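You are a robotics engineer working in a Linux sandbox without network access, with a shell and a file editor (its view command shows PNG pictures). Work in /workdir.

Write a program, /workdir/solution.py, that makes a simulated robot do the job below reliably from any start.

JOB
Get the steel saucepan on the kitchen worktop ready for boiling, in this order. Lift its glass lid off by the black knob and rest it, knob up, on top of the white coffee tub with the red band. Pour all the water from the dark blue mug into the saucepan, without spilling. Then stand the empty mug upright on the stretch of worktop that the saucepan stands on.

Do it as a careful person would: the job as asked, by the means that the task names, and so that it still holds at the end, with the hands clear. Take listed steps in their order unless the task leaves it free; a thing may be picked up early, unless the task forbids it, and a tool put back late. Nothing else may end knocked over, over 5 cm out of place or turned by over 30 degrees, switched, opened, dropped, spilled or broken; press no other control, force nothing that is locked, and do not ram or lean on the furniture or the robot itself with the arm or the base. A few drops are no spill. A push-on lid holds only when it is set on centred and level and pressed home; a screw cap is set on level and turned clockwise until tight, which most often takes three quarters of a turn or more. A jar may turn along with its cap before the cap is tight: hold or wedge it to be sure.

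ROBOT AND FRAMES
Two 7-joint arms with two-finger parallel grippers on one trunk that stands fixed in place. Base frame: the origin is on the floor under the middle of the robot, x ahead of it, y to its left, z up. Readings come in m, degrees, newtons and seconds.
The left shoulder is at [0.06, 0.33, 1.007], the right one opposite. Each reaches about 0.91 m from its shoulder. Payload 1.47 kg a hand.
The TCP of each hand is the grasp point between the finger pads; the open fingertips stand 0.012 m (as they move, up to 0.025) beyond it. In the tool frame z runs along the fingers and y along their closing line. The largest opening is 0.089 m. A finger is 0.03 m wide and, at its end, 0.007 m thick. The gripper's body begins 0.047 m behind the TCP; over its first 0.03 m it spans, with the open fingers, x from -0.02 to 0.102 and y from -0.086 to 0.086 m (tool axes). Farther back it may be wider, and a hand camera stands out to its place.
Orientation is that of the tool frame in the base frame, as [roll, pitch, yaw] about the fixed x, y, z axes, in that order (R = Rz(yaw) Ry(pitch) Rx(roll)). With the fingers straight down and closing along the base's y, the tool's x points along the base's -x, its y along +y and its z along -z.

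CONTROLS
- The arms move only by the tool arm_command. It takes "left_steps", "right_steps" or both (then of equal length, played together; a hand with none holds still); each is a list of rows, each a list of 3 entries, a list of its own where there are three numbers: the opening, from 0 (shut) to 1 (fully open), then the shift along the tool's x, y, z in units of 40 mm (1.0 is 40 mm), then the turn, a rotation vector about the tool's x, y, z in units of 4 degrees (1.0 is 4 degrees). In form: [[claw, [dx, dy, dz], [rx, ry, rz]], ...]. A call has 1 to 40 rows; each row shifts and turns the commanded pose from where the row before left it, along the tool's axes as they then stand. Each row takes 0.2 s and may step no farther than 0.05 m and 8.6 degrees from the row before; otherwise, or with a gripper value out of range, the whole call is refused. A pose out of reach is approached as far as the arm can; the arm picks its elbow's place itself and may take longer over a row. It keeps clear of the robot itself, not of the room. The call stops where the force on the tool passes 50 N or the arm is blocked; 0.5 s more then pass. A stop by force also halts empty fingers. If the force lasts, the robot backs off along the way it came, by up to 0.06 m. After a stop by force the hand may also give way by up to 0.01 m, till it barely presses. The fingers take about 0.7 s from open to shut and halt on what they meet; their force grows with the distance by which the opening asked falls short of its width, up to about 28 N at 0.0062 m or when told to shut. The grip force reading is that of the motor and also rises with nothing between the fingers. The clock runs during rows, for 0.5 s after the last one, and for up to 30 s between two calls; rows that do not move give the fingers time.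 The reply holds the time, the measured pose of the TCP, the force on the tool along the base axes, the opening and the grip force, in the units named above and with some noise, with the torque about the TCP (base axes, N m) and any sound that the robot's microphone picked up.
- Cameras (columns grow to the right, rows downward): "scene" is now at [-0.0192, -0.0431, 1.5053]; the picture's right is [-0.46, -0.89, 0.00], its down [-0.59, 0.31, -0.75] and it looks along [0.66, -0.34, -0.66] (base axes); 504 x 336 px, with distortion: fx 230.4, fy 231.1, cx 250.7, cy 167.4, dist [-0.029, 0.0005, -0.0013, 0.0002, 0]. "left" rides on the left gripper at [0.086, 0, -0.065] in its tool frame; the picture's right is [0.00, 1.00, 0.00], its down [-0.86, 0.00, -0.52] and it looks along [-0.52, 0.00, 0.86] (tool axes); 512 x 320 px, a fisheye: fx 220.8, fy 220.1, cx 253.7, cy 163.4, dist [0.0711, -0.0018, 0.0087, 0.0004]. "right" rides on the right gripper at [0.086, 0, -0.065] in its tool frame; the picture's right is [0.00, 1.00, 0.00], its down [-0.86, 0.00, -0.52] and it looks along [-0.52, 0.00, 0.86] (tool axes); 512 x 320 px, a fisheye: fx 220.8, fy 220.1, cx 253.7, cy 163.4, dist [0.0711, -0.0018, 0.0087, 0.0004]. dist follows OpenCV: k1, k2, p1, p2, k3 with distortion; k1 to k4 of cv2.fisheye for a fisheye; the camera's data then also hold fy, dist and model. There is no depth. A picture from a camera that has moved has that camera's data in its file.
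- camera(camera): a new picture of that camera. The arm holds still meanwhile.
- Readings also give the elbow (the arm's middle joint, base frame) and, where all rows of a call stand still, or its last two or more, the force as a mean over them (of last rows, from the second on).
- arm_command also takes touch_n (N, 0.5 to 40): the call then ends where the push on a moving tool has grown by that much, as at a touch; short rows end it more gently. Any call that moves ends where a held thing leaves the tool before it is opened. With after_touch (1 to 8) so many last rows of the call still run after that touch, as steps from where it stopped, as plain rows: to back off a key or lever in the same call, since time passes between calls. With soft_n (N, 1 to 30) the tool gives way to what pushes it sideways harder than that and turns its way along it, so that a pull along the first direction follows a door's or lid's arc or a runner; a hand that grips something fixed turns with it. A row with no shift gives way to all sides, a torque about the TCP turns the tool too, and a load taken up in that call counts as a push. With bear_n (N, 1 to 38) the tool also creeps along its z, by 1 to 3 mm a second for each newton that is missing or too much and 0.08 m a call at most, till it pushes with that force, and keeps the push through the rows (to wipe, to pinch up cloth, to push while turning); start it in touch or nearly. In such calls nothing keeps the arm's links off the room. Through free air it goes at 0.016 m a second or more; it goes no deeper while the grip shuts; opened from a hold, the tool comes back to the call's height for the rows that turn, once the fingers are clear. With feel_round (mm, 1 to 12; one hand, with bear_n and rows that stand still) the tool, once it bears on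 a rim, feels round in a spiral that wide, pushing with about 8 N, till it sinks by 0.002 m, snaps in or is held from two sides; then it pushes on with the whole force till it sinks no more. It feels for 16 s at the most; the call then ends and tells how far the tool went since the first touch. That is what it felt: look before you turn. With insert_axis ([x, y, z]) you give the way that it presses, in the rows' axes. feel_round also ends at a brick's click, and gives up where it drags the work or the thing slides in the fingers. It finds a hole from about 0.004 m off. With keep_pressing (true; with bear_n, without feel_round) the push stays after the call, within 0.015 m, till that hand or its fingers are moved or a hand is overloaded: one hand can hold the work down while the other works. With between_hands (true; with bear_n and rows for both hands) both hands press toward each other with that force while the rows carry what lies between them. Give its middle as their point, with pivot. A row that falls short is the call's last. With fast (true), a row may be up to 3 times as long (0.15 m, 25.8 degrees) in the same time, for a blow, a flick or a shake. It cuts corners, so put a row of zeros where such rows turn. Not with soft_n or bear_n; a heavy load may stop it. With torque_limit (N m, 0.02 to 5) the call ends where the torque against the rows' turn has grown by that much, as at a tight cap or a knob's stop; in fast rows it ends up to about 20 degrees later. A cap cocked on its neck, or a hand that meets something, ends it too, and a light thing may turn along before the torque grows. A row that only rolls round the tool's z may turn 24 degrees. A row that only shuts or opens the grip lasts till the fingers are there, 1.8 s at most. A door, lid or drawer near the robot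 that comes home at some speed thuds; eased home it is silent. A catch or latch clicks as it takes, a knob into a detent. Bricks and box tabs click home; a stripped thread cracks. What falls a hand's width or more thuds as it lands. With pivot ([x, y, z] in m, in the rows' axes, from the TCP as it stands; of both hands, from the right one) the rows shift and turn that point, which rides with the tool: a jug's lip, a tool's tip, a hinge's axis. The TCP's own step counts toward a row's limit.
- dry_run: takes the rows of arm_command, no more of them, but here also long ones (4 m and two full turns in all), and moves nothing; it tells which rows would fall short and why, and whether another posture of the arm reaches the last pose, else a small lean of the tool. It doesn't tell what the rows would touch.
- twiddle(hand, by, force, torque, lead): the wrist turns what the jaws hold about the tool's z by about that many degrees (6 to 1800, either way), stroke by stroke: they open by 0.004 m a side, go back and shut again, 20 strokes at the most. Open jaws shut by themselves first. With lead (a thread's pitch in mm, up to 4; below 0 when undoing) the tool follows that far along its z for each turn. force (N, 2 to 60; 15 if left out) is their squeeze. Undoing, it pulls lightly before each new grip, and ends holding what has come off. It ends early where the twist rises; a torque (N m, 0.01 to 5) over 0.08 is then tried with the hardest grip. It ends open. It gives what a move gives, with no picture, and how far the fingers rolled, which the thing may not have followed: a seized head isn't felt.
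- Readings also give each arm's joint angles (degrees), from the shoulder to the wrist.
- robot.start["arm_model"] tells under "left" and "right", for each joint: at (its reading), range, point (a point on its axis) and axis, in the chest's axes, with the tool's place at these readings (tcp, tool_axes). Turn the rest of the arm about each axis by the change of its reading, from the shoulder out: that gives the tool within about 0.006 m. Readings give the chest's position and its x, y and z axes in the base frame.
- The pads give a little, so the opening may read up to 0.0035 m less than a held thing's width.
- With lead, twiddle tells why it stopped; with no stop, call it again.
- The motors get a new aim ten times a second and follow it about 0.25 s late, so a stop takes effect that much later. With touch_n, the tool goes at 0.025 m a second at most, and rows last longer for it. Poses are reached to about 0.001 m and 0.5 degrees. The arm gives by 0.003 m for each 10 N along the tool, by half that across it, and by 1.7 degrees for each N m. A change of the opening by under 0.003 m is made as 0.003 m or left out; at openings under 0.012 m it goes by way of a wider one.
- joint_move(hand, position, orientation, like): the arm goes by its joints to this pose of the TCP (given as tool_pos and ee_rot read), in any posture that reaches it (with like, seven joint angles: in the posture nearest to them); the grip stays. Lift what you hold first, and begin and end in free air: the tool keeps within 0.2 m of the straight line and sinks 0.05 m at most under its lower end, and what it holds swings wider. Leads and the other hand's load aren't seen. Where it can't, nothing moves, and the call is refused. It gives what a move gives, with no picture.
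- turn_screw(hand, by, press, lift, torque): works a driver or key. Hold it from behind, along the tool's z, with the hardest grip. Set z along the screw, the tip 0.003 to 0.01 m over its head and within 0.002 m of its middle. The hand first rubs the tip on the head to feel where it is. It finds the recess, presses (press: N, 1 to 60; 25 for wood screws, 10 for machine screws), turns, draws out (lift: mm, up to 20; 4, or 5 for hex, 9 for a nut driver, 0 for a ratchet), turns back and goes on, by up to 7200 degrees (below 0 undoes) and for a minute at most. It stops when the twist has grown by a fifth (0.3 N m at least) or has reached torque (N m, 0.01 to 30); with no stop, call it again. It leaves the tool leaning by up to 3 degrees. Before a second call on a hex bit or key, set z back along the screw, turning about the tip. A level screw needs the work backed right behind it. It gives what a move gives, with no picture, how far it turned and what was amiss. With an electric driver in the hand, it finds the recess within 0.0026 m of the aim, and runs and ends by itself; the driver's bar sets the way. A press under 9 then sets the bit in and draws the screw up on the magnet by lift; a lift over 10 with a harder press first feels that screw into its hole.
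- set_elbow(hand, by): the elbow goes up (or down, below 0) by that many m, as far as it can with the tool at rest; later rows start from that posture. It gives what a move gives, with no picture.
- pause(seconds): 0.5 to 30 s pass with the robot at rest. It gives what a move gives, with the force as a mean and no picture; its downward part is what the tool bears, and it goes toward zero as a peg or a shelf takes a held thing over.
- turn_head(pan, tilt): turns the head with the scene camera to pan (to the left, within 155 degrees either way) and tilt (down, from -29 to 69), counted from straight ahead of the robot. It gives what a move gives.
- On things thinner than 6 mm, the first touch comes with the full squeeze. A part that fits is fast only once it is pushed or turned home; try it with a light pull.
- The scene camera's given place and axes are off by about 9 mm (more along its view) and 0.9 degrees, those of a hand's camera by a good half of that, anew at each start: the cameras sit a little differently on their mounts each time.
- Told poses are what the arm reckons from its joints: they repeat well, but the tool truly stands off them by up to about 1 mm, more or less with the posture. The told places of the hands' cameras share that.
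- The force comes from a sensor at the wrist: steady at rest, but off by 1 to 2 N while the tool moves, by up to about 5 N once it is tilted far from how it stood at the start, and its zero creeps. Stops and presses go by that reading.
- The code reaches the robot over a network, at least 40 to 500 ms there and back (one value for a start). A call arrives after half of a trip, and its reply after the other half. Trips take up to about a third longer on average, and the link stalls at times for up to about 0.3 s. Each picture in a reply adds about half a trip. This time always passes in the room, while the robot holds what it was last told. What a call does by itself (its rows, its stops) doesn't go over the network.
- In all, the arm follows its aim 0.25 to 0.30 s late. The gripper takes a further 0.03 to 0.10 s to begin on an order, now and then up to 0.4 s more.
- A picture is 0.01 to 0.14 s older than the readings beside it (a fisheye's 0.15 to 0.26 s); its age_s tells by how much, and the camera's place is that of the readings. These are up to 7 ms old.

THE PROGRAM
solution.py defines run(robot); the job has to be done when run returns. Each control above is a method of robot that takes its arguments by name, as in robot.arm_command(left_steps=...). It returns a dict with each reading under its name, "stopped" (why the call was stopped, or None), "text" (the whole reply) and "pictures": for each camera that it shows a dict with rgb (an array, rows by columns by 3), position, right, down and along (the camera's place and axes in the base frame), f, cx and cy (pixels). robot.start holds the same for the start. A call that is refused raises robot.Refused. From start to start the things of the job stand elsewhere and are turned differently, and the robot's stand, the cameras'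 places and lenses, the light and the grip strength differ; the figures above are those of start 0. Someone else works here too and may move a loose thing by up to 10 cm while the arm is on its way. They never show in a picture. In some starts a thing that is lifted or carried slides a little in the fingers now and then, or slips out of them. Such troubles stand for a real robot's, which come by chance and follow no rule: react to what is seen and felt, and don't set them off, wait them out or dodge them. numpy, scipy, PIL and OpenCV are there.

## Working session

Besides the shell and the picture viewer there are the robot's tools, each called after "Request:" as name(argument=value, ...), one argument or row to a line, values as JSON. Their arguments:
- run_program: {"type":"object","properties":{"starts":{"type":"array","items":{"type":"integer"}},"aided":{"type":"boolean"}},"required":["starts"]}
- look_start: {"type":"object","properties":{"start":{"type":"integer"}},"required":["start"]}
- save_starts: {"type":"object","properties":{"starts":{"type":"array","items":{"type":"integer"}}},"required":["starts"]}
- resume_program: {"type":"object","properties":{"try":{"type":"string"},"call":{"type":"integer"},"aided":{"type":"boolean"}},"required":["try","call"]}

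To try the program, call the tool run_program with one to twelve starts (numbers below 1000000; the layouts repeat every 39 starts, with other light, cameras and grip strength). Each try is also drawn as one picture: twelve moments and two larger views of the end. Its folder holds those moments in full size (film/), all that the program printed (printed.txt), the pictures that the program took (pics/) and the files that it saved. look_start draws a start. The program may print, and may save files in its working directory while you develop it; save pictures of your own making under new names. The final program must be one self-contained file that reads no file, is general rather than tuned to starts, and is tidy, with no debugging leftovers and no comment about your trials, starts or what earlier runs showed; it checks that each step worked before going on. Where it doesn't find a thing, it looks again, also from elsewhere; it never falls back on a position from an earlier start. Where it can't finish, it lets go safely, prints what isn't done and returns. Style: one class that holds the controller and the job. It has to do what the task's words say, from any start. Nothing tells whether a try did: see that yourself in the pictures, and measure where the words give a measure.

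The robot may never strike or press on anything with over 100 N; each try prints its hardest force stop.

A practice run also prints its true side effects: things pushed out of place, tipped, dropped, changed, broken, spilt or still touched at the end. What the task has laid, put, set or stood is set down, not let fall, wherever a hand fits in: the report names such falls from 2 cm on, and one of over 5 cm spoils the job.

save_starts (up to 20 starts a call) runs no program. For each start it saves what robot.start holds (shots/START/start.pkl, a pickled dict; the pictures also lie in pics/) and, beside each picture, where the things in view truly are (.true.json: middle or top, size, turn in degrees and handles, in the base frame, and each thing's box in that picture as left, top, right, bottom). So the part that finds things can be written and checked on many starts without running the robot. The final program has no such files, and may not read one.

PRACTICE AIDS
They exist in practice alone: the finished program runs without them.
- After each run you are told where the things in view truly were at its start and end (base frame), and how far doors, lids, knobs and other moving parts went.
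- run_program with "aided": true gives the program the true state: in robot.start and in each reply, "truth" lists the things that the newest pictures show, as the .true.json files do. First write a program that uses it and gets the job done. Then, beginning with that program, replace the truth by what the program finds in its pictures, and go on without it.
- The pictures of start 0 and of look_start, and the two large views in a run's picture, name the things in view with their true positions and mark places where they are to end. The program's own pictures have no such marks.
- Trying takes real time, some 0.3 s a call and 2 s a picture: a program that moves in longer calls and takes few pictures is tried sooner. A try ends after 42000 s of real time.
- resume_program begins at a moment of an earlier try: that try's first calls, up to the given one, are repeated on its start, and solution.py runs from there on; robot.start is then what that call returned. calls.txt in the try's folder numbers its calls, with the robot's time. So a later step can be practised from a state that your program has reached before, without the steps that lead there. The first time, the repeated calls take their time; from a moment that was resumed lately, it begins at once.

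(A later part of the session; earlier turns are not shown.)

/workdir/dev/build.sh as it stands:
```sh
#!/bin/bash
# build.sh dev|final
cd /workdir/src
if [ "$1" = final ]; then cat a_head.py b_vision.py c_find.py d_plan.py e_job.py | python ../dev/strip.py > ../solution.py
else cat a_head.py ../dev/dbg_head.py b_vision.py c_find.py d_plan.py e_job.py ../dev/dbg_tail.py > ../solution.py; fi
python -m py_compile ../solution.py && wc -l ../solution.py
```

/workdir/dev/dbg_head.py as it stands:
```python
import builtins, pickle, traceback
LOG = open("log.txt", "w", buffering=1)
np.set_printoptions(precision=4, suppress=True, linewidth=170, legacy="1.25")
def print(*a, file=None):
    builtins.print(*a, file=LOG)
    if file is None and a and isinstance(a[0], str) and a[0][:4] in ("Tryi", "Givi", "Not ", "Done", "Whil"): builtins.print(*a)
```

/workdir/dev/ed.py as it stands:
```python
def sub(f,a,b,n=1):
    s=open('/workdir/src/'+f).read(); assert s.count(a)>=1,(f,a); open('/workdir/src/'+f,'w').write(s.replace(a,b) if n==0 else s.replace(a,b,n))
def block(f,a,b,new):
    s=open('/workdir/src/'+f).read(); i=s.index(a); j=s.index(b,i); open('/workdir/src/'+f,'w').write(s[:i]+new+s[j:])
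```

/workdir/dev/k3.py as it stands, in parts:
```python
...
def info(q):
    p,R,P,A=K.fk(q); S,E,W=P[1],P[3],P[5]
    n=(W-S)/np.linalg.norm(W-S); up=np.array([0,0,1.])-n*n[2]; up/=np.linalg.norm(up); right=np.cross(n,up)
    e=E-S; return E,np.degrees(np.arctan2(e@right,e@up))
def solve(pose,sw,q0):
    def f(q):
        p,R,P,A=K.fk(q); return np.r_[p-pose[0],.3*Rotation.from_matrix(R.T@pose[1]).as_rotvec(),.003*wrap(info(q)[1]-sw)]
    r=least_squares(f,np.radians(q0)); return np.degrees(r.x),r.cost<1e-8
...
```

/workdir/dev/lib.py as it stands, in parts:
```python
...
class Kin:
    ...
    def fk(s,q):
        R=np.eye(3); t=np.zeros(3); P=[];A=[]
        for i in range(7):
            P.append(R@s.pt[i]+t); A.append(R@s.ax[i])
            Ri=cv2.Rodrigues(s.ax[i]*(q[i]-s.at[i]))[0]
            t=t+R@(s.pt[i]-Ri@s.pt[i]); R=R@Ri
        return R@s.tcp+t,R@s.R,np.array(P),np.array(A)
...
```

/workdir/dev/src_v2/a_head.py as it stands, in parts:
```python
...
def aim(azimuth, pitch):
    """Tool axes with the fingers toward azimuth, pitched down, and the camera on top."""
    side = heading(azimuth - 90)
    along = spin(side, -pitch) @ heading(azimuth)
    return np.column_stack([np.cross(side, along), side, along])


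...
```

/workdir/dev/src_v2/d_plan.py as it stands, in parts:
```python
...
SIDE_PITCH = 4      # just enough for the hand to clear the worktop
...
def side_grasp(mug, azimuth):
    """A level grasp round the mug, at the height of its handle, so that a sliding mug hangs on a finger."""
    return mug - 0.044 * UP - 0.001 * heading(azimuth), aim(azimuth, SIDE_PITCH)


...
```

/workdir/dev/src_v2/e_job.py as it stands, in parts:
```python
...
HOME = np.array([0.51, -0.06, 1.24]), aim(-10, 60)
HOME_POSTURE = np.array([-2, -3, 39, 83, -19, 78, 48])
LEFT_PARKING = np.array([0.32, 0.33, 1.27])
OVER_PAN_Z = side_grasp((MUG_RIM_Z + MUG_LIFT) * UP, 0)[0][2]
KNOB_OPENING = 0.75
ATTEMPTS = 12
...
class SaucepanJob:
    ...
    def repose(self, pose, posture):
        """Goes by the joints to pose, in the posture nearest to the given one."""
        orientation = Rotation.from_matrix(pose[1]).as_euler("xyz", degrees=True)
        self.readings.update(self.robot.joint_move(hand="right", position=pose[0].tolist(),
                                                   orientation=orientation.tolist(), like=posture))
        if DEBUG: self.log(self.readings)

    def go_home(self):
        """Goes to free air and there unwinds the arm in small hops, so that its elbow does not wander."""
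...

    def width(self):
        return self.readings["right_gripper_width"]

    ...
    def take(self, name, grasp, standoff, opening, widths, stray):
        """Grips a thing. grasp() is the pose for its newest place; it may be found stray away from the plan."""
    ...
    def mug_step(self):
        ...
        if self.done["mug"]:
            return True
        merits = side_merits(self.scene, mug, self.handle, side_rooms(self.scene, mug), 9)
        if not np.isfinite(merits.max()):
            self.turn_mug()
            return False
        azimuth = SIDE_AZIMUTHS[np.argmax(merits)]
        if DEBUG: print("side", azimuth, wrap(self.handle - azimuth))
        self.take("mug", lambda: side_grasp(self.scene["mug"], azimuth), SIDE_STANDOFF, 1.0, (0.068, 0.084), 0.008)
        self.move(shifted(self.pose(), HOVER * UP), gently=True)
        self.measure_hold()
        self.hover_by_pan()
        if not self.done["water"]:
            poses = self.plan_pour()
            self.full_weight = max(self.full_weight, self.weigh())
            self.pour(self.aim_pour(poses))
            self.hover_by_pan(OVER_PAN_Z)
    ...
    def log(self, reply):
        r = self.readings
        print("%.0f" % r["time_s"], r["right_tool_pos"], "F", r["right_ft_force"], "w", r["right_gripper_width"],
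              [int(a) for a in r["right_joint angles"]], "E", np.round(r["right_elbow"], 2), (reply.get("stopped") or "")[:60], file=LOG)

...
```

```bash
cd /workdir && cat runs/041*/printed.txt | head -40; sed -n 1,80p runs/041*/log.txt; cat dev/lib.py | head -80
```

```text
Trying again: the arm fell short of a pose
Trying again: the arm fell short of a pose
Trying again: the arm fell short of a pose
Trying again: the arm fell short of a pose
Trying again: the arm fell short of a pose
Trying again: the arm fell short of a pose
Trying again: the arm fell short of a pose
Trying again: the arm fell short of a pose
Trying again: the arm fell short of a pose
Trying again: the arm fell short of a pose
Trying again: the arm fell short of a pose
Giving up: too many attempts
Not done: the water is not poured; the mug is not stood down
3 [0.2674, -0.3771, 1.2962] F [-0.1, 0.3, 0.0] w 0.0888 [-68, -36, 21, 85, 16, 128, 138] E [ 0.03 -0.2   1.27] 
6 [0.3604, -0.2498, 1.1797] F [-0.3, -0.3, -0.4] w 0.0888 [7, -65, 9, 146, -2, 54, 15] E [-0.18 -0.35  1.18] 
8 [0.3594, -0.2498, 1.1802] F [0.0, -0.6, -0.3] w 0.0888 [7, -65, 9, 146, -2, 54, 15] E [-0.19 -0.35  1.18] 
10 [0.401, -0.3604, 1.1994] F [0.2, -0.1, -0.2] w 0.0888 [16, -70, -21, 153, -7, 34, -14] E [-0.18 -0.42  1.15] 
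12 [0.4292, -0.2198, 1.2007] F [0.0, -0.3, -0.1] w 0.0888 [0, -59, 17, 154, -4, 20, 21] E [-0.17 -0.31  1.2 ] 
14 [0.44, -0.0601, 1.1985] F [-0.1, -0.4, -0.5] w 0.0888 [-32, -53, 59, 117, -2, 54, 57] E [-0.1  -0.17  1.2 ] 
  knob [ 0.512  -0.382   1.0275] [0.9375]
  lid [ 0.5089 -0.3815  1.0254  0.0145 -0.0159] [0.9, 0.9, 0.52]
  tub [ 0.7407 -0.3145] [0.9167] 0.9644128113879004
  mug [ 0.5523 -0.2137  1.0063] [0.6468] 0.8458333333333333 -0.77688277 0.1588346
lid off [-0.2318 -0.067  -0.1201] [0. 0. 1.]
21 [0.4492, -0.3712, 1.068] F [-0.1, 0.1, -0.4] w 0.0667 [-9, -51, 2, 169, -10, 3, 13] E [-0.13 -0.29  1.23] 
LOOK 0 take t=21
  knob [ 0.5089 -0.3895  1.0254] [1.]
  lid [ 0.51   -0.3822  1.0266  0.0202 -0.0055] [0.83, 0.82, 0.71]
see lid [ 0.51   -0.3822  1.0266]
23 [0.4621, -0.3733, 1.0608] F [-0.4, -0.2, -0.3] w 0.0667 [-11, -46, 3, 168, -10, 0, 13] E [-0.11 -0.29  1.25] 
26 [0.4995, -0.38, 1.0374] F [0.0, -0.4, -0.1] w 0.0667 [-15, -31, 7, 164, -10, -11, 13] E [-0.04 -0.29  1.28] 
LOOK 1 check_between_fingers t=26
  lid [ 0.5087 -0.3821  1.03    0.0246 -0.0119] [0.91, 0.88, 0.62]
31 [0.5001, -0.3805, 1.0674] F [0.3, -0.2, -2.2] w 0.0348 [-12, -35, 4, 162, -10, -4, 12] E [-0.07 -0.3   1.28] 
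LOOK 2 measure_hold t=31
  lid [ 0.509  -0.3819  1.0583  0.0208 -0.006 ] [0.92, 0.84, 0.73]
hold [-2.9721 -0.0726 12.4454] 1.238180237686361
34 [0.5007, -0.3802, 1.1571] F [-0.1, -0.5, -2.2] w 0.0348 [-8, -41, 1, 151, -9, 11, 11] E [-0.09 -0.31  1.26] 
LOOK 3 carry_lid t=34
  tub [ 0.7422 -0.3156] [0.9912] 0.9411764705882353
see tub [ 0.7422 -0.3156  1.101 ]
40 [0.7332, -0.3141, 1.1778] F [-0.3, -0.7, -2.0] w 0.0348 [-28, 6, 31, 102, -45, 17, 47] E [ 0.14 -0.34  1.29] 
LOOK 4 measure_hold t=40
  lid [ 0.7414 -0.3158  1.1708 -0.0076 -0.0171] [0.77, 0.76, 0.72]
hold [-1.7354  0.1403 10.7719] 1.071813349831456
43 [0.7345, -0.3146, 1.1714] F [0.0, -0.2, -1.7] w 0.0348 [-28, 6, 30, 102, -47, 18, 47] E [ 0.14 -0.34  1.29] 
46 [0.734, -0.314, 1.1572] F [-0.1, -0.4, -1.3] w 0.0348 [-27, 7, 29, 104, -50, 16, 51] E [ 0.14 -0.34  1.29] stopped in row 6 (right hand): the force on the tool changed
49 [0.7341, -0.3141, 1.1572] F [-0.5, -0.4, -1.2] w 0.0348 [-27, 7, 29, 104, -50, 16, 51] E [ 0.14 -0.34  1.29] 
51 [0.734, -0.3143, 1.1568] F [-0.4, -0.9, 1.2] w 0.0348 [-27, 7, 29, 104, -50, 16, 52] E [ 0.14 -0.34  1.29] 
settled 2 1.6 -1.7
58 [0.6831, -0.3051, 1.1869] F [0.2, -0.5, -0.5] w 0.0665 [-28, -5, 29, 113, -30, 16, 37] E [ 0.09 -0.31  1.3 ] 
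60 [0.5685, -0.2687, 1.1907] F [-0.1, -0.4, -0.4] w 0.0883 [-27, -32, 30, 135, -30, 12, 50] E [-0.03 -0.25  1.28] 
LOOK 5 look_at_tub t=60
  tub [ 0.7424 -0.3154] [0.5631] 0.5833333333333334
see tub [ 0.7424 -0.3154  1.101 ]
  knob [ 0.7422 -0.32    1.1455] [1.]
  lid [ 0.7423 -0.3164  1.1441  0.0143 -0.0012] [0.81, 0.81, 0.56]
see lid [ 0.7423 -0.3164  1.1441]
lid off [-0.0001 -0.001  -0.0014] [0. 0. 1.]
64 [0.5113, -0.0597, 1.24] F [-0.1, -0.5, -0.5] w 0.0883 [-10, -3, 48, 83, -20, 78, 49] E [ 0.08 -0.29  1.3 ] 
67 [0.4757, -0.3732, 1.1811] F [-0.2, -0.1, -0.3] w 0.0883 [-13, -36, 7, 127, -1, 53, 9] E [-0.07 -0.29  1.27] 
LOOK 6 look_down_on t=67
  pan [(array([ 0.51  , -0.3822]), 0.52), (array([ 0.506 , -0.3522]), 0.25), (array([ 0.392 , -0.2562]), 0.23)]
see pan [ 0.51   -0.3822  0.993 ]
71 [0.519, -0.2044, 1.1802] F [-0.2, -0.4, -0.2] w 0.0883 [-14, -25, 29, 115, -6, 56, 33] E [-0.01 -0.28  1.29] 
LOOK 7 look_down_on t=71
  mug [ 0.5518 -0.214   1.0081] [0.9902] 1.0 -0.6306052 0.1919674
see mug [ 0.5518 -0.214   1.0081]
  edge -44.0 0.036000000000000004 0.90221006 0.40672776
turn (array([ 0.5518, -0.214 ,  1.0081]), (-10.0, -65.0))
74 [0.5074, -0.2065, 1.0441] F [-0.3, -0.3, -0.2] w 0.0883 [-12, -29, 31, 143, -8, 26, 36] E [-0.04 -0.28  1.28] 
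LOOK 8 take t=74
  mug [ 0.5524 -0.2141  1.008 ] [0.9143] 0.9666666666666667 -1.1253636 0.3200871
see mug [ 0.5524 -0.2141  1.008 ]
76 [0.5175, -0.2074, 1.0324] F [-0.2, -0.4, -0.3] w 0.0883 [-15, -26, 33, 143, -10, 24, 38] E [-0.02 -0.28  1.29] 
80 [0.5528, -0.2136, 0.9901] F [-0.2, -0.4, 0.0] w 0.0883 [-28, -17, 42, 142, -22, 15, 46] E [ 0.03 -0.28  1.3 ] 
LOOK 9 check_between_fingers t=80
  held mug [-0.      0.0004  0.0001 -0.0038 -0.0056] 1.0
84 [0.5525, -0.2138, 0.998] F [-0.1, -0.5, -4.5] w 0.0809 [-26, -17, 41, 141, -20, 16, 44] E [ 0.03 -0.28  1.3 ] 
89 [0.5527, -0.2143, 0.9981] F [-0.1, 0.4, -4.3] w 0.0809 [-79, -24, 98, 113, -17, 60, 94] E [ 0.09 -0.19  1.27] 
92 [0.5528, -0.2136, 0.9896] F [-0.4, -0.3, -3.1] w 0.0809 [-80, -25, 99, 113, -17, 59, 94] E [ 0.09 -0.19  1.27] stopped in row 4 (right hand): the force on the tool changed
94 [0.5532, -0.2137, 0.9895] F [0.0, 0.1, -0.6] w 0.0809 [-80, -26, 100, 113, -16, 60, 94] E [ 0.09 -0.19  1.27] 
settled 1 4.4 0.3
101 [0.5337, -0.1725, 1.0423] F [-0.4, -0.7, -0.5] w 0.0888 [-73, -25, 96, 105, -16, 70, 94] E [ 0.07 -0.19  1.27] 
104 [0.5098, -0.0605, 1.2402] F [-0.2, -0.1, -0.2] w 0.0888 [-31, -7, 64, 84, -13, 76, 45] E [ 0.07 -0.28  1.3 ] 
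108 [0.4763, -0.3731, 1.1801] F [-0.3, -0.3, -0.4] w 0.0888 [-22, -37, 13, 127, 5, 53, 3] E [-0.06 -0.27  1.27] 
LOOK 10 look_down_on t=108
  pan [(array([ 0.51  , -0.3822]), 0.51), (array([ 0.534 , -0.4002]), 0.24), (array([ 0.392 , -0.2562]), 0.24)]
see pan [ 0.51   -0.3822  0.993 ]
111 [0.5189, -0.2044, 1.1813] F [-0.1, -0.1, -0.3] w 0.0888 [-26, -28, 37, 115, 2, 55, 27] E [-0.02 -0.25  1.28] 
LOOK 11 look_down_on t=111
  mug [ 0.5527 -0.2129  1.0083] [0.9779] 1.0 -0.6549523 0.20112549
see mug [ 0.5527 -0.2129  1.0083]
import numpy as np, cv2, pickle, json
from scipy.spatial.transform import Rotation as Rot
from scipy.optimize import least_squares
np.set_printoptions(precision=4,suppress=True,linewidth=160)
def rpy2R(r): return Rot.from_euler('xyz',r,degrees=True).as_matrix()
def R2rpy(R): return Rot.from_matrix(R).as_euler('xyz',degrees=True)
def aim(az,pitch,roll=0):
    a,p=np.radians([az,pitch])
    z=np.array([np.cos(p)*np.cos(a),np.cos(p)*np.sin(a),-np.sin(p)])
    x=np.array([np.sin(p)*np.cos(a),np.sin(p)*np.sin(a),np.cos(p)])
    return np.column_stack([x,np.cross(z,x),z])@Rot.from_euler('z',roll,degrees=True).as_matrix()
def project(c,P):
    P=np.atleast_2d(P)-np.array(c['position'])
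    X=P@np.array([c['right'],c['down'],c['along']]).T
    k=c['dist']
    if c['model']=='fisheye':
        r=np.hypot(X[:,0],X[:,1])+1e-12; th=np.arctan2(r,X[:,2]); t2=th*th
        s=th*(1+t2*(k[0]+t2*(k[1]+t2*(k[2]+t2*k[3]))))/r
        x,y=X[:,0]*s,X[:,1]*s
    else:
        a,b=X[:,0]/X[:,2],X[:,1]/X[:,2]; r2=a*a+b*b; s=1+r2*(k[0]+r2*(k[1]+r2*k[4]))
        x=a*s+2*k[2]*a*b+k[3]*(r2+2*a*a); y=b*s+k[2]*(r2+2*b*b)+2*k[3]*a*b
    return np.column_stack([c['cx']+c['f']*x,c['cy']+c['fy']*y])
def rays(c,uv):
    uv=np.atleast_2d(uv).astype(float); k=c['dist']
    x=(uv[:,0]-c['cx'])/c['f']; y=(uv[:,1]-c['cy'])/c['fy']
    if c['model']=='fisheye':
        rd=np.hypot(x,y)+1e-12; th=rd.copy()
        for _ in range(12):
            t2=th*th; th=rd/(1+t2*(k[0]+t2*(k[1]+t2*(k[2]+t2*k[3]))))
        D=np.column_stack([x/rd*np.sin(th),y/rd*np.sin(th),np.cos(th)])
    else:
        a,b=x.copy(),y.copy()
        for _ in range(10):
            r2=a*a+b*b; s=1+r2*(k[0]+r2*(k[1]+r2*k[4]))
            a,b=(x-2*k[2]*a*b-k[3]*(r2+2*a*a))/s,(y-k[2]*(r2+2*b*b)-2*k[3]*a*b)/s
        D=np.column_stack([a,b,np.ones_like(a)]); D/=np.linalg.norm(D,axis=1)[:,None]
    return D@np.array([c['right'],c['down'],c['along']])
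def onplane(c,uv,z):
    D=rays(c,uv); o=np.array(c['position']); return o+D*((z-o[2])/D[:,2])[:,None]
def tri(obs):
    A=np.zeros((3,3)); b=np.zeros(3)
    for c,uv in obs:
        d=rays(c,uv)[0]; M=np.eye(3)-np.outer(d,d); A+=M; b+=M@np.array(c['position'])
    return np.linalg.solve(A,b)
def load(p):
    c=json.load(open(p.replace('.png','.json'))); c['rgb']=cv2.imread(p)[:,:,::-1].copy(); return c
class Kin:
    def __init__(s,start,hand):
        m=start['arm_model'][hand]; s.at=np.radians(m['at']); s.lim=np.radians(m['range'])
        C=np.array(start['chest axes']).T; o=np.array(start['chest position'])
        s.pt=np.array(m['point'])@C.T+o; s.ax=np.array(m['axis'])@C.T; s.ax/=np.linalg.norm(s.ax,axis=1)[:,None]
        s.tcp=C@np.array(m['tcp'])+o; s.R=C@np.array(m['tool_axes']).T
    def fk(s,q):
        R=np.eye(3); t=np.zeros(3); P=[];A=[]
        for i in range(7):
            P.append(R@s.pt[i]+t); A.append(R@s.ax[i])
            Ri=cv2.Rodrigues(s.ax[i]*(q[i]-s.at[i]))[0]
            t=t+R@(s.pt[i]-Ri@s.pt[i]); R=R@Ri
        return R@s.tcp+t,R@s.R,np.array(P),np.array(A)
    def ik(s,p,R,q,n=100):
        q=np.array(q,float)
        for _ in range(n):
            pp,RR,P,A=s.fk(q)
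            e=np.r_[p-pp,0.3*cv2.Rodrigues(R@RR.T)[0].ravel()]
            if np.linalg.norm(e)<1e-4: break
            J=np.vstack([np.cross(A,pp-P).T,0.3*A.T])
            dq=J.T@np.linalg.solve(J@J.T+1e-4*np.eye(6),e)
            q=np.clip(q+dq*min(1,0.3/np.abs(dq).max()),s.lim[:,0],s.lim[:,1])
        return q,np.linalg.norm(e)
class Ctl:
    def __init__(s,robot):
        s.r=robot; s.last=dict(robot.start); s.grip={'left':1.,'right':1.}
    def take(s,rep,tag=''):
        s.last.update({k:v for k,v in rep.items()}); L=s.last
        if not tag.startswith('cam'): print(tag,L['time_s'],L['right_tool_pos'],'F',L['right_ft_force'],'T',L['right_wrist_torque'],'w',L['right_gripper_width'],L['right_grip_force'],[int(x) for x in L['right_joint angles']],(rep.get('stopped') or '')[:70],{k:v for k,v in rep.items() if 'sound' in k or 'hear' in k} or '')
        return rep
    def pose(s,h): return np.array(s.last[h+'_tool_pos']),rpy2R(s.last[h+'_ee_rot'])
    def rows(s,h,poses,step=0.04,turn=7,grip=None):
        p,R=s.pose(h); out=[]
```

```bash
cd /workdir && sed -n 80,110p runs/041*/log.txt; ls runs/041*; cat runs/041*/calls.txt | cut -c1-140 | sed -n 40,80p; python dev/k3.py
```

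```text
see mug [ 0.5527 -0.2129  1.0083]
side -20.0 -88.0
115 [0.4777, -0.1851, 0.9643] F [-0.3, -0.1, 0.0] w 0.0888 [-42, -87, 98, 162, 11, -5, 85] E [-0.12 -0.09  1.01] 
LOOK 12 take t=115
  mug [ 0.5546 -0.2141  1.0074] [0.9869] 0.9833333333333333 -1.2246182 0.09731907
see mug [ 0.5546 -0.2141  1.0074]
117 [0.4925, -0.1914, 0.9635] F [-0.4, -0.5, -0.2] w 0.0888 [-47, -87, 98, 161, 11, -8, 84] E [-0.1  -0.08  1.01] 
118 [0.4991, -0.1937, 0.9634] F [-0.2, -0.7, -0.2] w 0.0888 [-49, -87, 98, 160, 11, -10, 84] E [-0.09 -0.07  1.01] 
121 [0.424, -0.1675, 0.9629] F [-0.3, -0.4, -0.1] w 0.0888 [-25, -88, 98, 166, 12, 8, 85] E [-0.18 -0.16  1.01] 
Trying again: the arm fell short of a pose
126 [0.5093, -0.0595, 1.2406] F [-0.5, -0.3, 0.4] w 0.0888 [-45, -14, 73, 84, -4, 76, 39] E [ 0.05 -0.25  1.29] 
128 [0.51, -0.06, 1.2392] F [-0.1, -0.2, 0.0] w 0.0888 [-3, -3, 41, 84, -20, 78, 49] E [ 0.08 -0.3   1.3 ] 
131 [0.4764, -0.3735, 1.1816] F [-0.5, -0.3, -0.1] w 0.0888 [-5, -35, 1, 127, -6, 53, 13] E [-0.07 -0.32  1.28] 
LOOK 13 look_down_on t=131
  pan [(array([ 0.51  , -0.3822]), 0.52), (array([ 0.532 , -0.4002]), 0.25), (array([ 0.392 , -0.2562]), 0.24)]
see pan [ 0.51   -0.3822  0.993 ]
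135 [0.5209, -0.205, 1.1805] F [-0.6, -0.1, 0.0] w 0.0888 [-5, -23, 23, 115, -11, 56, 37] E [-0.01 -0.3   1.3 ] 
LOOK 14 look_down_on t=135
  mug [ 0.5527 -0.213   1.0083] [0.9601] 1.0 -0.68145996 0.19870728
see mug [ 0.5527 -0.213   1.0083]
side -20.0 -86.0
138 [0.4767, -0.1861, 0.964] F [-0.1, -0.1, -0.1] w 0.0888 [-42, -87, 88, 162, -26, -5, 113] E [-0.12 -0.09  1.02] 
LOOK 15 take t=138
  mug [ 0.5547 -0.2139  1.0076] [0.9935] 0.9666666666666667 -1.2609742 0.09571701
see mug [ 0.5547 -0.2139  1.0076]
140 [0.4932, -0.1911, 0.964] F [-0.6, -0.5, -0.2] w 0.0888 [-47, -89, 89, 160, -25, -9, 113] E [-0.1  -0.08  1.01] 
141 [0.4982, -0.1927, 0.9638] F [-0.4, -0.5, -0.1] w 0.0888 [-49, -89, 89, 160, -25, -10, 113] E [-0.09 -0.07  1.01] 
144 [0.4231, -0.1659, 0.9642] F [-0.1, -0.3, -0.3] w 0.0888 [-25, -82, 88, 165, -24, 9, 111] E [-0.18 -0.16  1.05] 
Trying again: the arm fell short of a pose
149 [0.5107, -0.0615, 1.2408] F [-0.2, -0.4, 0.0] w 0.0888 [-11, -3, 49, 83, -18, 78, 48] E [ 0.08 -0.29  1.3 ] 
152 [0.4755, -0.3729, 1.1789] F [-0.4, -0.1, 0.1] w 0.0888 [-12, -36, 7, 128, -1, 53, 10] E [-0.07 -0.3   1.27] 
calls.txt
film
film.png
log.txt
pics
printed.txt
shots.pkl
solution.py
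40 74.5 s arm_command
41 74.7 s camera
42 76.2 s arm_command
43 79.8 s arm_command
44 79.9 s camera
45 82.0 s arm_command
46 83.7 s arm_command
47 89.0 s arm_command
48 90.3 s pause
49 91.8 s arm_command
50 93.0 s pause
51 94.4 s arm_command
52 95.6 s pause
53 98.0 s arm_command
54 101.1 s arm_command
55 104.2 s arm_command
56 107.6 s arm_command
57 107.8 s camera
58 111.4 s arm_command
59 111.7 s camera
60 115.1 s arm_command
61 115.3 s camera
62 116.8 s arm_command
63 118.1 s arm_command
64 119.4 s arm_command
65 121.0 s arm_command
66 122.3 s arm_command
67 125.6 s arm_command
68 127.5 s joint_move
69 130.8 s arm_command
70 131.0 s camera
71 134.6 s arm_command
72 134.8 s camera
73 138.2 s arm_command
74 138.4 s camera
75 139.9 s arm_command
76 141.1 s arm_command
77 142.4 s arm_command
78 143.9 s arm_command
79 145.2 s arm_command
80 148.6 s arm_command
high [ 0.4764 -0.1863  1.184 ]
   A 0 True [ 45 -34   0 145 -96  65 111] [-0.02 -0.41  1.28]
   A -15 True [ 19 -36  18 145 -90  51 112] [-0.07 -0.36  1.27]
   A -30 True [ -2 -43  32 145 -83  38 111] [-0.1  -0.3   1.25]
   A -45 True [-18 -52  41 146 -72  24 107] [-0.12 -0.23  1.22]
   A -60 True [-31 -63  47 149 -52  12  93] [-0.13 -0.17  1.17]
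   A -80 True [-42 -78  64 151  30   7  31] [-0.12 -0.11  1.09]
   A 15 True [  70  -36  -18  145 -101   78  110] [ 0.03 -0.46  1.27]
   A 30 True [  91  -43  -32  146 -108   92  107] [ 0.09 -0.5   1.25]
   B 0 True [ 55  -4   0 132  84 -75 -52] [ 0.08 -0.3   1.3 ]
   B -15 True [-22 -15  71 132  91 -62 -51] [ 0.03 -0.26  1.29]
   B -30 True [-33 -28  77 132  99 -49 -53] [-0.02 -0.22  1.27]
   B -45 True [-39 -42  76 130 111 -37 -60] [-0.05 -0.17  1.23]
   B -60 True [-45 -54  73 126 134 -27 -79] [-0.07 -0.13  1.19]
   B -80 True [ -53  -68   60  121  188  -23 -134] [-0.06 -0.09  1.14]
   B 15 True [132 -15 -72 131  77 -88 -55] [ 0.14 -0.34  1.29]
   B 30 True [ 143  -28  -77  130   69 -101  -59] [ 0.19 -0.37  1.27]
standoff [ 0.4764 -0.1863  0.964 ]
   A 0 True [  47   -6    0  156 -108   75  151] [ 0.07 -0.31  1.3 ]
   A -15 True [ -22  -16   68  155 -103   62  155] [ 0.02 -0.26  1.29]
   A -30 True [-33 -30  78 154 -99  48 157] [-0.03 -0.21  1.27]
   A -45 True [-38 -45  81 154 -95  34 159] [-0.07 -0.16  1.22]
   A -60 True [-41 -60  81 154 -90  20 160] [-0.09 -0.13  1.16]
   A -80 True [-44 -80  81 155 -77   2 155] [-0.11 -0.09  1.07]
   A 15 True [-246  -16  294  157 -113   88  147] [ 0.13 -0.37  1.29]
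   A 30 True [-234  -31  283  158 -120  101  142] [ 0.18 -0.41  1.27]
   B 0 True [ 52  29   0 145  73 -84  -6] [ 0.17 -0.18  1.24]
   B -15 True [ 81  32 -27 146  78 -71  -1] [ 0.12 -0.14  1.23]
   B -30 True [101  41 -46 147  82 -58   2] [ 0.06 -0.11  1.2 ]
   B -45 True [114  52 -57 148  87 -44   4] [ 0.   -0.08  1.16]
   B -60 True [122  65 -64 148  93 -31   4] [-0.05 -0.07  1.11]
   B -80 True [128  84 -73 139 135 -14 -35] [-0.08 -0.07  1.02]
   B 15 True [ 25  33  27 144  67 -97 -11] [ 0.23 -0.23  1.23]
   B 30 True [   6   42   46  142   60 -109  -19] [ 0.28 -0.27  1.2 ]
grasp [ 0.5516 -0.2137  0.964 ]
   A 0 True [  33    1    0  148 -120   68  153] [ 0.11 -0.3   1.3 ]
   A -15 True [ 118   15  -86  146 -117   56  159] [ 0.07 -0.24  1.29]
   A -30 True [ 119   30  -89  145 -114   44  165] [ 0.04 -0.18  1.26]
   A -45 True [ 118   44  -91  143 -112   31  172] [ 0.01 -0.13  1.22]
   A -60 True [ 117   59  -92  141 -113   18  181] [-0.01 -0.08  1.16]
   A -80 True [ 114   79  -94  135 -128    2  208] [-0.01 -0.05  1.07]
   A 15 True [ -55   15   89  149 -125   80  146] [ 0.15 -0.36  1.29]
   A 30 True [ -56   30   91  150 -132   91  139] [ 0.19 -0.42  1.26]
   B 0 True [ 39  32   0 138  61 -81  -9] [ 0.21 -0.2   1.23]
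   B -15 True [ 65  34 -26 140  65 -69  -1] [ 0.17 -0.15  1.22]
   B -30 True [ 84  42 -45 142  67 -58   6] [ 0.12 -0.11  1.2 ]
   B -45 True [ 97  53 -57 143  68 -46  14] [ 0.08 -0.08  1.16]
   B -60 True [105  65 -66 146  64 -34  26] [ 0.03 -0.05  1.11]
   B -80 True [113  81 -76 153  34 -21  61] [-0.01 -0.04  1.04]
   B 15 True [ 15  35  26 136  55 -92 -17] [ 0.25 -0.26  1.22]
   B 30 True [  -3   43   45  134   48 -101  -27] [ 0.29 -0.3   1.19]
standoff-30 [ 0.4824 -0.1735  0.964 ]
   A 0 True [ 51   2   0 146 -95  82 149] [ 0.1  -0.28  1.3 ]
   A -15 True [131  15 -82 146 -89  69 149] [ 0.04 -0.23  1.29]
   A -30 True [135  30 -88 146 -82  55 148] [-0.01 -0.19  1.26]
   A -45 True [135  45 -91 147 -74  41 145] [-0.05 -0.15  1.22]
   A -60 True [135  60 -92 148 -62  29 138] [-0.08 -0.12  1.16]
   A -80 True [136  80 -90 153 -24  15 111] [-0.11 -0.09  1.06]
   A 15 True [ -28   15   82  146 -101   96  147] [ 0.16 -0.32  1.29]
   A 30 True [ -32   30   88  147 -108  109  144] [ 0.21 -0.36  1.26]
   B 0 True [ 54  34   0 132  86 -85 -14] [ 0.18 -0.16  1.22]
   B -15 True [ 78  37 -24 132  93 -72 -14] [ 0.12 -0.12  1.21]
   B -30 True [ 96  45 -43 131 101 -59 -16] [ 0.07 -0.09  1.19]
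   B -45 True [108  56 -56 130 112 -46 -22] [ 0.02 -0.07  1.15]
   B -60 True [115  68 -66 127 129 -36 -36] [-0.01 -0.06  1.1 ]
   B -80 True [119  84 -80 122 166 -28 -72] [-0.03 -0.05  1.03]
   B 15 True [ 31  37  24 131  78 -98 -17] [ 0.23 -0.2   1.21]
   B 30 True [  13   45   43  130   70 -110  -21] [ 0.28 -0.24  1.19]
grasp-30 [ 0.5516 -0.2135  0.964 ]
   A 0 True [  38    6    0  142 -107   75  149] [ 0.13 -0.28  1.29]
   A -15 True [ 104   16  -69  141 -101   62  152] [ 0.08 -0.22  1.28]
   A -30 True [114  30 -81 140 -96  48 154] [ 0.05 -0.17  1.26]
   A -45 True [116  45 -87 140 -90  35 155] [ 0.02 -0.12  1.21]
   A -60 True [117  59 -90 141 -82  22 153] [-0.01 -0.08  1.16]
   A -80 True [117  79 -93 144 -55   4 136] [-0.02 -0.05  1.06]
   A 15 True [ -30   16   70  142 -113   88  145] [ 0.17 -0.34  1.28]
   A 30 True [ -40   30   82  144 -120  100  140] [ 0.21 -0.39  1.26]
   B 0 True [ 42  36   0 128  74 -81 -16] [ 0.22 -0.19  1.21]
   B -15 True [ 65  38 -24 129  81 -69 -12] [ 0.17 -0.14  1.21]
   B -30 True [ 83  46 -42 129  88 -56 -11] [ 0.12 -0.1   1.18]
   B -45 True [ 95  57 -55 129  96 -43 -11] [ 0.08 -0.07  1.14]
   B -60 True [102  69 -64 127 109 -30 -18] [ 0.05 -0.04  1.09]
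   B -80 True [106  85 -78 119 156 -19 -62] [ 0.03 -0.03  1.02]
   B 15 True [ 20  39  24 127  67 -93 -21] [ 0.26 -0.23  1.21]
   B 30 True [   4   47   42  125   59 -104  -28] [ 0.3  -0.28  1.18]
```

```bash
cd /workdir && python - <<'E'
import glob,re
# joints at side standoff / grasp / in all dev runs with the hooked grip
for d in sorted(glob.glob('runs/03[4-9]*'))+sorted(glob.glob('runs/04*')):
    try: L=open(d+'/log.txt').read().split('\n')
    except: continue
    for i,l in enumerate(L):
        if l.startswith('side'):
            rows=[x for x in L[i+1:i+14] if re.match(r'\d+ \[',x)]
            s=lambda x: re.sub(r'F \[.*?\] w \S+','',x)[:110]
            print(d[5:],l[:10],s(rows[0]),'|',s(rows[2]) if len(rows)>2 else '')
            break
E
```

```text
036_start203 side -25.0 98 [0.564, -0.073, 0.9654]  [14, 23, 39, 124, -107, 90, 140] E [ 0.2  -0.26  1.26]  | 103 [0.6337, -0.1095, 0.9642]  [9, 26, 34, 119, -114, 82, 138] E [ 0.22 -0.27  1.25] 
036_start23 side -20.0 125 [0.56, -0.1207, 0.9648]  [-3, 15, 49, 135, -114, 82, 144] E [ 0.17 -0.3   1.28]  | 130 [0.6301, -0.1471, 0.9655]  [-6, 21, 43, 128, -123, 77, 142] E [ 0.2  -0.31  1.27] 
036_start32 side -50.0 70 [0.6095, 0.0136, 0.9629]  [-89, -79, 106, 72, -14, 71, 100] E [ 0.11 -0.04  1.04]  | 76 [0.6581, -0.0454, 0.9657]  [-92, -79, 104, 79, -15, 60, 101] E [ 0.12 -0.04  1.05] 
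036_start35 side -10.0 97 [0.5228, -0.1892, 0.9641]  [-29, -12, 64, 153, -127, 56, 162] E [ 0.05 -0.27  1.3 ]  | 102 [0.6006, -0.2029, 0.9641]  [-37, 9, 62, 142, -139, 64, 152] E [ 0.15 -0.34  1.29] 
036_start4 side -25.0 120 [0.5544, -0.0436, 0.9632]  [28, 24, 28, 120, -102, 89, 140] E [ 0.19 -0.23  1.26]  | 126 [0.6278, -0.0778, 0.9638]  [22, 26, 23, 115, -109, 81, 138] E [ 0.21 -0.24  1.25] 
036_start51 side -25.0 93 [0.5583, -0.1029, 0.9635]  [0, 23, 52, 130, -110, 92, 141] E [ 0.21 -0.29  1.26]  | 99 [0.631, -0.138, 0.9634]  [-4, 26, 46, 123, -119, 85, 138] E [ 0.23 -0.31  1.25] 
036_start73 side -25.0 169 [0.5983, -0.0504, 0.964]  [23, 27, 28, 115, -107, 86, 138] E [ 0.21 -0.24  1.25]  | 175 [0.6676, -0.086, 0.9625]  [18, 30, 24, 109, -113, 78, 136] E [ 0.23 -0.25  1.23] 
036_start98 side -15.0 103 [0.584, -0.0529, 0.9649]  [16, 20, 32, 125, -115, 78, 142] E [ 0.19 -0.26  1.27]  | 109 [0.6606, -0.072, 0.9647]  [13, 26, 28, 115, -123, 72, 139] E [ 0.22 -0.27  1.25] 
037_start10 side -30.0 223 [0.5484, -0.0877, 0.9649]  [22, 21, 31, 124, -100, 91, 141] E [ 0.19 -0.25  1.26]  | 228 [0.614, -0.1271, 0.9649]  [17, 23, 27, 120, -107, 83, 140] E [ 0.2  -0.26  1.26] 
037_start17 side -25.0 148 [0.6537, -0.0876, 0.965]  [26, 27, 15, 111, -110, 76, 138] E [ 0.22 -0.24  1.24]  | 154 [0.7261, -0.1229, 0.9655]  [21, 33, 12, 102, -115, 68, 136] E [ 0.24 -0.24  1.22] 
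037_start26 side -40.0 94 [0.5215, -0.1348, 0.9642]  [-2, 30, 60, 126, -100, 110, 142] E [ 0.23 -0.29  1.25]  | 99 [0.5829, -0.1866, 0.9638]  [-9, 28, 55, 126, -107, 100, 140] E [ 0.23 -0.32  1.25] 
037_start29 side -50.0 64 [0.6344, -0.0542, 0.9636]  [30, 48, 27, 82, -97, 107, 128] E [ 0.26 -0.18  1.17]  | 69 [0.6858, -0.1167, 0.965]  [23, 46, 24, 85, -99, 98, 128] E [ 0.28 -0.21  1.18] 
037_start35 side -25.0 138 [0.5313, -0.1675, 0.9643]  [-1, 7, 46, 142, -107, 80, 147] E [ 0.13 -0.29  1.29]  | 143 [0.6037, -0.2014, 0.9637]  [-5, 13, 39, 135, -119, 75, 145] E [ 0.17 -0.31  1.28] 
037_start44 side -15.0 104 [0.5923, -0.0493, 0.9639]  [17, 21, 31, 124, -116, 77, 141] E [ 0.2  -0.26  1.26]  | 109 [0.6704, -0.0719, 0.9636]  [13, 28, 27, 114, -123, 71, 139] E [ 0.23 -0.26  1.24] 
037_start48 side -20.0 101 [0.5539, -0.0494, 0.965]  [12, 23, 42, 126, -110, 88, 141] E [ 0.2  -0.26  1.26]  | 106 [0.6276, -0.0774, 0.965]  [7, 27, 39, 119, -118, 82, 138] E [ 0.22 -0.28  1.25] 
037_start64 side -25.0 157 [0.591, -0.0751, 0.9639]  [19, 24, 30, 120, -107, 85, 140] E [ 0.2  -0.25  1.25]  | 164 [0.6656, -0.1111, 0.9627]  [14, 28, 25, 113, -115, 77, 138] E [ 0.23 -0.26  1.24] 
037_start73 side -25.0 146 [0.598, -0.0516, 0.9636]  [24, 27, 27, 115, -107, 86, 138] E [ 0.21 -0.23  1.25]  | 152 [0.6678, -0.0855, 0.9641]  [19, 30, 23, 109, -113, 78, 137] E [ 0.23 -0.25  1.23] 
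037_start76 side -25.0 135 [0.5148, -0.0755, 0.9633]  [0, 25, 59, 131, -107, 100, 141] E [ 0.21 -0.28  1.26]  | 141 [0.5893, -0.1134, 0.9638]  [-5, 27, 54, 127, -116, 92, 139] E [ 0.23 -0.3   1.25] 
038_start1 side -25.0 72 [0.5076, -0.1544, 0.9649]  [-49, -67, 87, 145, -62, 16, 139] E [-0.08 -0.09  1.12]  | 80 [0.474, -0.3739, 1.18]  [-9, -36, 4, 128, -3, 53, 11] E [-0.07 -0.3   1.27] 
038_start27 side -30.0 71 [0.5636, 0.0061, 0.9638]  [-64, -82, 96, 110, -10, 35, 99] E [-0.02 -0.04  1.04]  | 78 [0.5097, -0.0597, 1.2395]  [-1, -3, 40, 84, -20, 78, 49] E [ 0.08 -0.3   1.3 ] 
038_start37 side -25.0 121 [0.4766, -0.0877, 0.964]  [-48, -36, 101, 137, -74, 52, 142] E [-0.02 -0.16  1.24]  | 129 [0.4775, -0.3026, 1.1797]  [-2, -35, 9, 126, -8, 55, 24] E [-0.07 -0.32  1.28] 
038_start48 side -25.0 172 [0.5165, -0.0518, 0.9652]  [25, 20, 34, 126, -99, 92, 142] E [ 0.18 -0.24  1.27]  | 179 [0.4769, -0.3048, 1.1808]  [9, -34, 0, 126, -17, 57, 30] E [-0.06 -0.35  1.28] 
038_start6 side -25.0 144 [0.5066, -0.1096, 0.9635]  [6, 13, 48, 137, -102, 89, 145] E [ 0.16 -0.28  1.28]  | 151 [0.5094, -0.3362, 1.1797]  [2, -29, 0, 123, -12, 53, 22] E [-0.04 -0.33  1.29] 
039_start13 side -30.0 102 [0.5787, -0.0745, 0.966]  [18, 26, 35, 118, -104, 92, 139] E [ 0.21 -0.25  1.25]  | 107 [0.6468, -0.1168, 0.9646]  [13, 28, 30, 114, -111, 84, 137] E [ 0.23 -0.26  1.24] 
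039_start15 side -20.0 133 [0.5373, -0.1911, 0.9644]  [-13, 1, 51, 147, -116, 71, 151] E [ 0.11 -0.3   1.3 ]  | 139 [0.6144, -0.2199, 0.9637]  [-16, 12, 44, 137, -128, 70, 148] E [ 0.16 -0.32  1.28] 
039_start206 side -35.0 111 [0.6317, -0.1257, 0.9644]  [21, 28, 23, 113, -104, 86, 138] E [ 0.22 -0.24  1.24]  | 116 [0.6946, -0.1706, 0.9647]  [16, 30, 19, 107, -109, 78, 136] E [ 0.24 -0.26  1.23] 
039_start21 side -20.0 163 [0.584, -0.0983, 0.964]  [11, 18, 34, 129, -113, 79, 143] E [ 0.18 -0.27  1.27]  | 169 [0.6577, -0.1245, 0.9646]  [5, 24, 32, 120, -122, 75, 140] E [ 0.22 -0.29  1.25] 
039_start33 side -25.0 158 [0.5126, -0.0918, 0.9647]  [1, 20, 56, 134, -104, 95, 143] E [ 0.19 -0.28  1.27]  | 164 [0.5822, -0.125, 0.9636]  [-3, 22, 50, 129, -113, 88, 141] E [ 0.21 -0.3   1.27] 
039_start6 side -25.0 146 [0.5432, -0.1221, 0.9628]  [-4, 19, 55, 135, -109, 90, 143] E [ 0.19 -0.3   1.27]  | 151 [0.6191, -0.1567, 0.9624]  [-9, 24, 49, 128, -120, 85, 140] E [ 0.22 -0.32  1.26] 
041_start219 side -20.0 115 [0.4777, -0.1851, 0.9643]  [-42, -87, 98, 162, 11, -5, 85] E [-0.12 -0.09  1.01]  | 118 [0.4991, -0.1937, 0.9634]  [-49, -87, 98, 160, 11, -10, 84] E [-0.09 -0.07  1.01] 
```

```bash
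cd /workdir && cat > dev/k4.py <<'E'
exec(open('/workdir/dev/k3.py').read().split("if __name__")[0])
H=np.array([-2,-3,39,83,-19,78,48.])
for pos in ((.51,-.06,1.24),(.53,-.08,1.22),(.55,-.06,1.24)):
  for az in (-25,-35):
    pose=(np.array(pos),aim(az,4))
    for sw in (0,10,20):
        q,ok=solve(pose,sw,[30,-10,15,125,-90,70,110])
        P=[K.fk(np.radians(H+(q-H)*s)) for s in np.linspace(0,1,21)]
        p=np.array([x[0] for x in P])
        print(pos,az,sw,ok,np.round(q).astype(int),info(np.radians(q))[0].round(2),'path',p.min(0).round(3),p.max(0).round(3))
E
python dev/k4.py
```

```text
(0.51, -0.06, 1.24) -25 0 True [ 57  -7   0 114 -88  81 107] [ 0.07 -0.32  1.3 ] path [ 0.51  -0.097  1.22 ] [ 0.52  -0.06   1.246]
(0.51, -0.06, 1.24) -25 10 True [109 -11 -46 114 -94  90 106] [ 0.1  -0.34  1.3 ] path [ 0.509 -0.108  1.234] [ 0.519 -0.06   1.246]
(0.51, -0.06, 1.24) -25 20 True [ 129  -18  -61  114 -100   98  106] [ 0.14 -0.35  1.29] path [ 0.493 -0.125  1.24 ] [ 0.519 -0.06   1.267]
(0.51, -0.06, 1.24) -35 0 True [ 59   1   0 105 -85  93 106] [ 0.09 -0.28  1.3 ] path [ 0.51  -0.097  1.208] [ 0.521 -0.06   1.246]
(0.51, -0.06, 1.24) -35 10 True [-22   8  87 105 -91 101 107] [ 0.12 -0.3   1.3 ] path [ 0.51  -0.095  1.189] [ 0.521 -0.06   1.246]
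(0.51, -0.06, 1.24) -35 20 True [-22  17  93 105 -98 108 106] [ 0.15 -0.31  1.29] path [ 0.51  -0.095  1.171] [ 0.523 -0.06   1.246]
(0.53, -0.08, 1.22) -25 0 True [ 53  -8   0 117 -90  77 109] [ 0.07 -0.32  1.3 ] path [ 0.519 -0.111  1.215] [ 0.535 -0.067  1.246]
(0.53, -0.08, 1.22) -25 10 True [103 -12 -45 117 -96  85 109] [ 0.1  -0.34  1.3 ] path [ 0.517 -0.122  1.22 ] [ 0.531 -0.067  1.246]
(0.53, -0.08, 1.22) -25 20 True [ 124  -19  -61  118 -102   94  108] [ 0.14 -0.36  1.29] path [ 0.503 -0.14   1.22 ] [ 0.53  -0.067  1.259]
(0.53, -0.08, 1.22) -35 0 True [ 55   0   0 109 -86  89 109] [ 0.09 -0.29  1.3 ] path [ 0.519 -0.11   1.201] [ 0.534 -0.067  1.246]
(0.53, -0.08, 1.22) -35 10 True [149  -8 -88 109 -92  97 109] [ 0.12 -0.31  1.3 ] path [ 0.512 -0.128  1.22 ] [ 0.531 -0.067  1.246]
(0.53, -0.08, 1.22) -35 20 True [151 -17 -85 109 -99 105 108] [ 0.16 -0.32  1.29] path [ 0.497 -0.147  1.22 ] [ 0.531 -0.067  1.262]
(0.55, -0.06, 1.24) -25 0 True [ 52  -3   0 110 -90  77 106] [ 0.08 -0.3   1.3 ] path [ 0.519 -0.102  1.223] [ 0.553 -0.06   1.246]
(0.55, -0.06, 1.24) -25 10 True [126  -9 -68 110 -96  85 106] [ 0.11 -0.32  1.3 ] path [ 0.519 -0.115  1.24 ] [ 0.55  -0.06   1.249]
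(0.55, -0.06, 1.24) -25 20 True [ 138  -17  -75  110 -102   92  105] [ 0.15 -0.34  1.29] path [ 0.508 -0.133  1.24 ] [ 0.55  -0.06   1.278]
(0.55, -0.06, 1.24) -35 0 True [ 55   5   0 100 -86  89 105] [ 0.11 -0.27  1.29] path [ 0.519 -0.102  1.211] [ 0.553 -0.06   1.246]
(0.55, -0.06, 1.24) -35 10 True [ -1  10  61 100 -93  96 105] [ 0.13 -0.28  1.29] path [ 0.519 -0.101  1.202] [ 0.552 -0.06   1.246]
(0.55, -0.06, 1.24) -35 20 True [ -13   17   79  101 -100  103  105] [ 0.17 -0.3   1.28] path [ 0.519 -0.1    1.184] [ 0.553 -0.06   1.246]
```

```bash
cd /workdir && python - <<'E'
exec(open('/workdir/dev/ed.py').read())
f='/workdir/src/e_job.py'
s=open(f).read()
s=s.replace('''HOME_POSTURE = np.array([-2, -3, 39, 83, -19, 78, 48])
''','''HOME_POSTURE = np.array([-2, -3, 39, 83, -19, 78, 48])
LEVEL_HOME = HOME[0], aim(-30, SIDE_PITCH)
LEVEL_POSTURE = [25, 0, 35, 110, -88, 88, 106]
''')
s=s.replace('''    def width(self):
''','''    def level_hand(self):
        """Levels the hand in free air by the joints, so that the elbow stays up and away from the trunk."""
        self.go_home()
        with contextlib.suppress(self.robot.Refused):
            self.repose(LEVEL_HOME, LEVEL_POSTURE)

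    def width(self):
''')
s=s.replace('''        self.take("mug", lambda: side_grasp(''','''        self.level_hand()
        self.take("mug", lambda: side_grasp(''')
open(f,'w').write(s)
E
diff src/e_job.py dev/src_v2/e_job.py; dev/build.sh dev
```

```text
12,13d11
< LEVEL_HOME = HOME[0], aim(-30, SIDE_PITCH)
< LEVEL_POSTURE = [25, 0, 35, 110, -88, 88, 106]
130,135d127
<     def level_hand(self):
<         """Levels the hand in free air by the joints, so that the elbow stays up and away from the trunk."""
<         self.go_home()
<         with contextlib.suppress(self.robot.Refused):
<             self.repose(LEVEL_HOME, LEVEL_POSTURE)
< 
450d441
<         self.level_hand()
1255 ../solution.py
```

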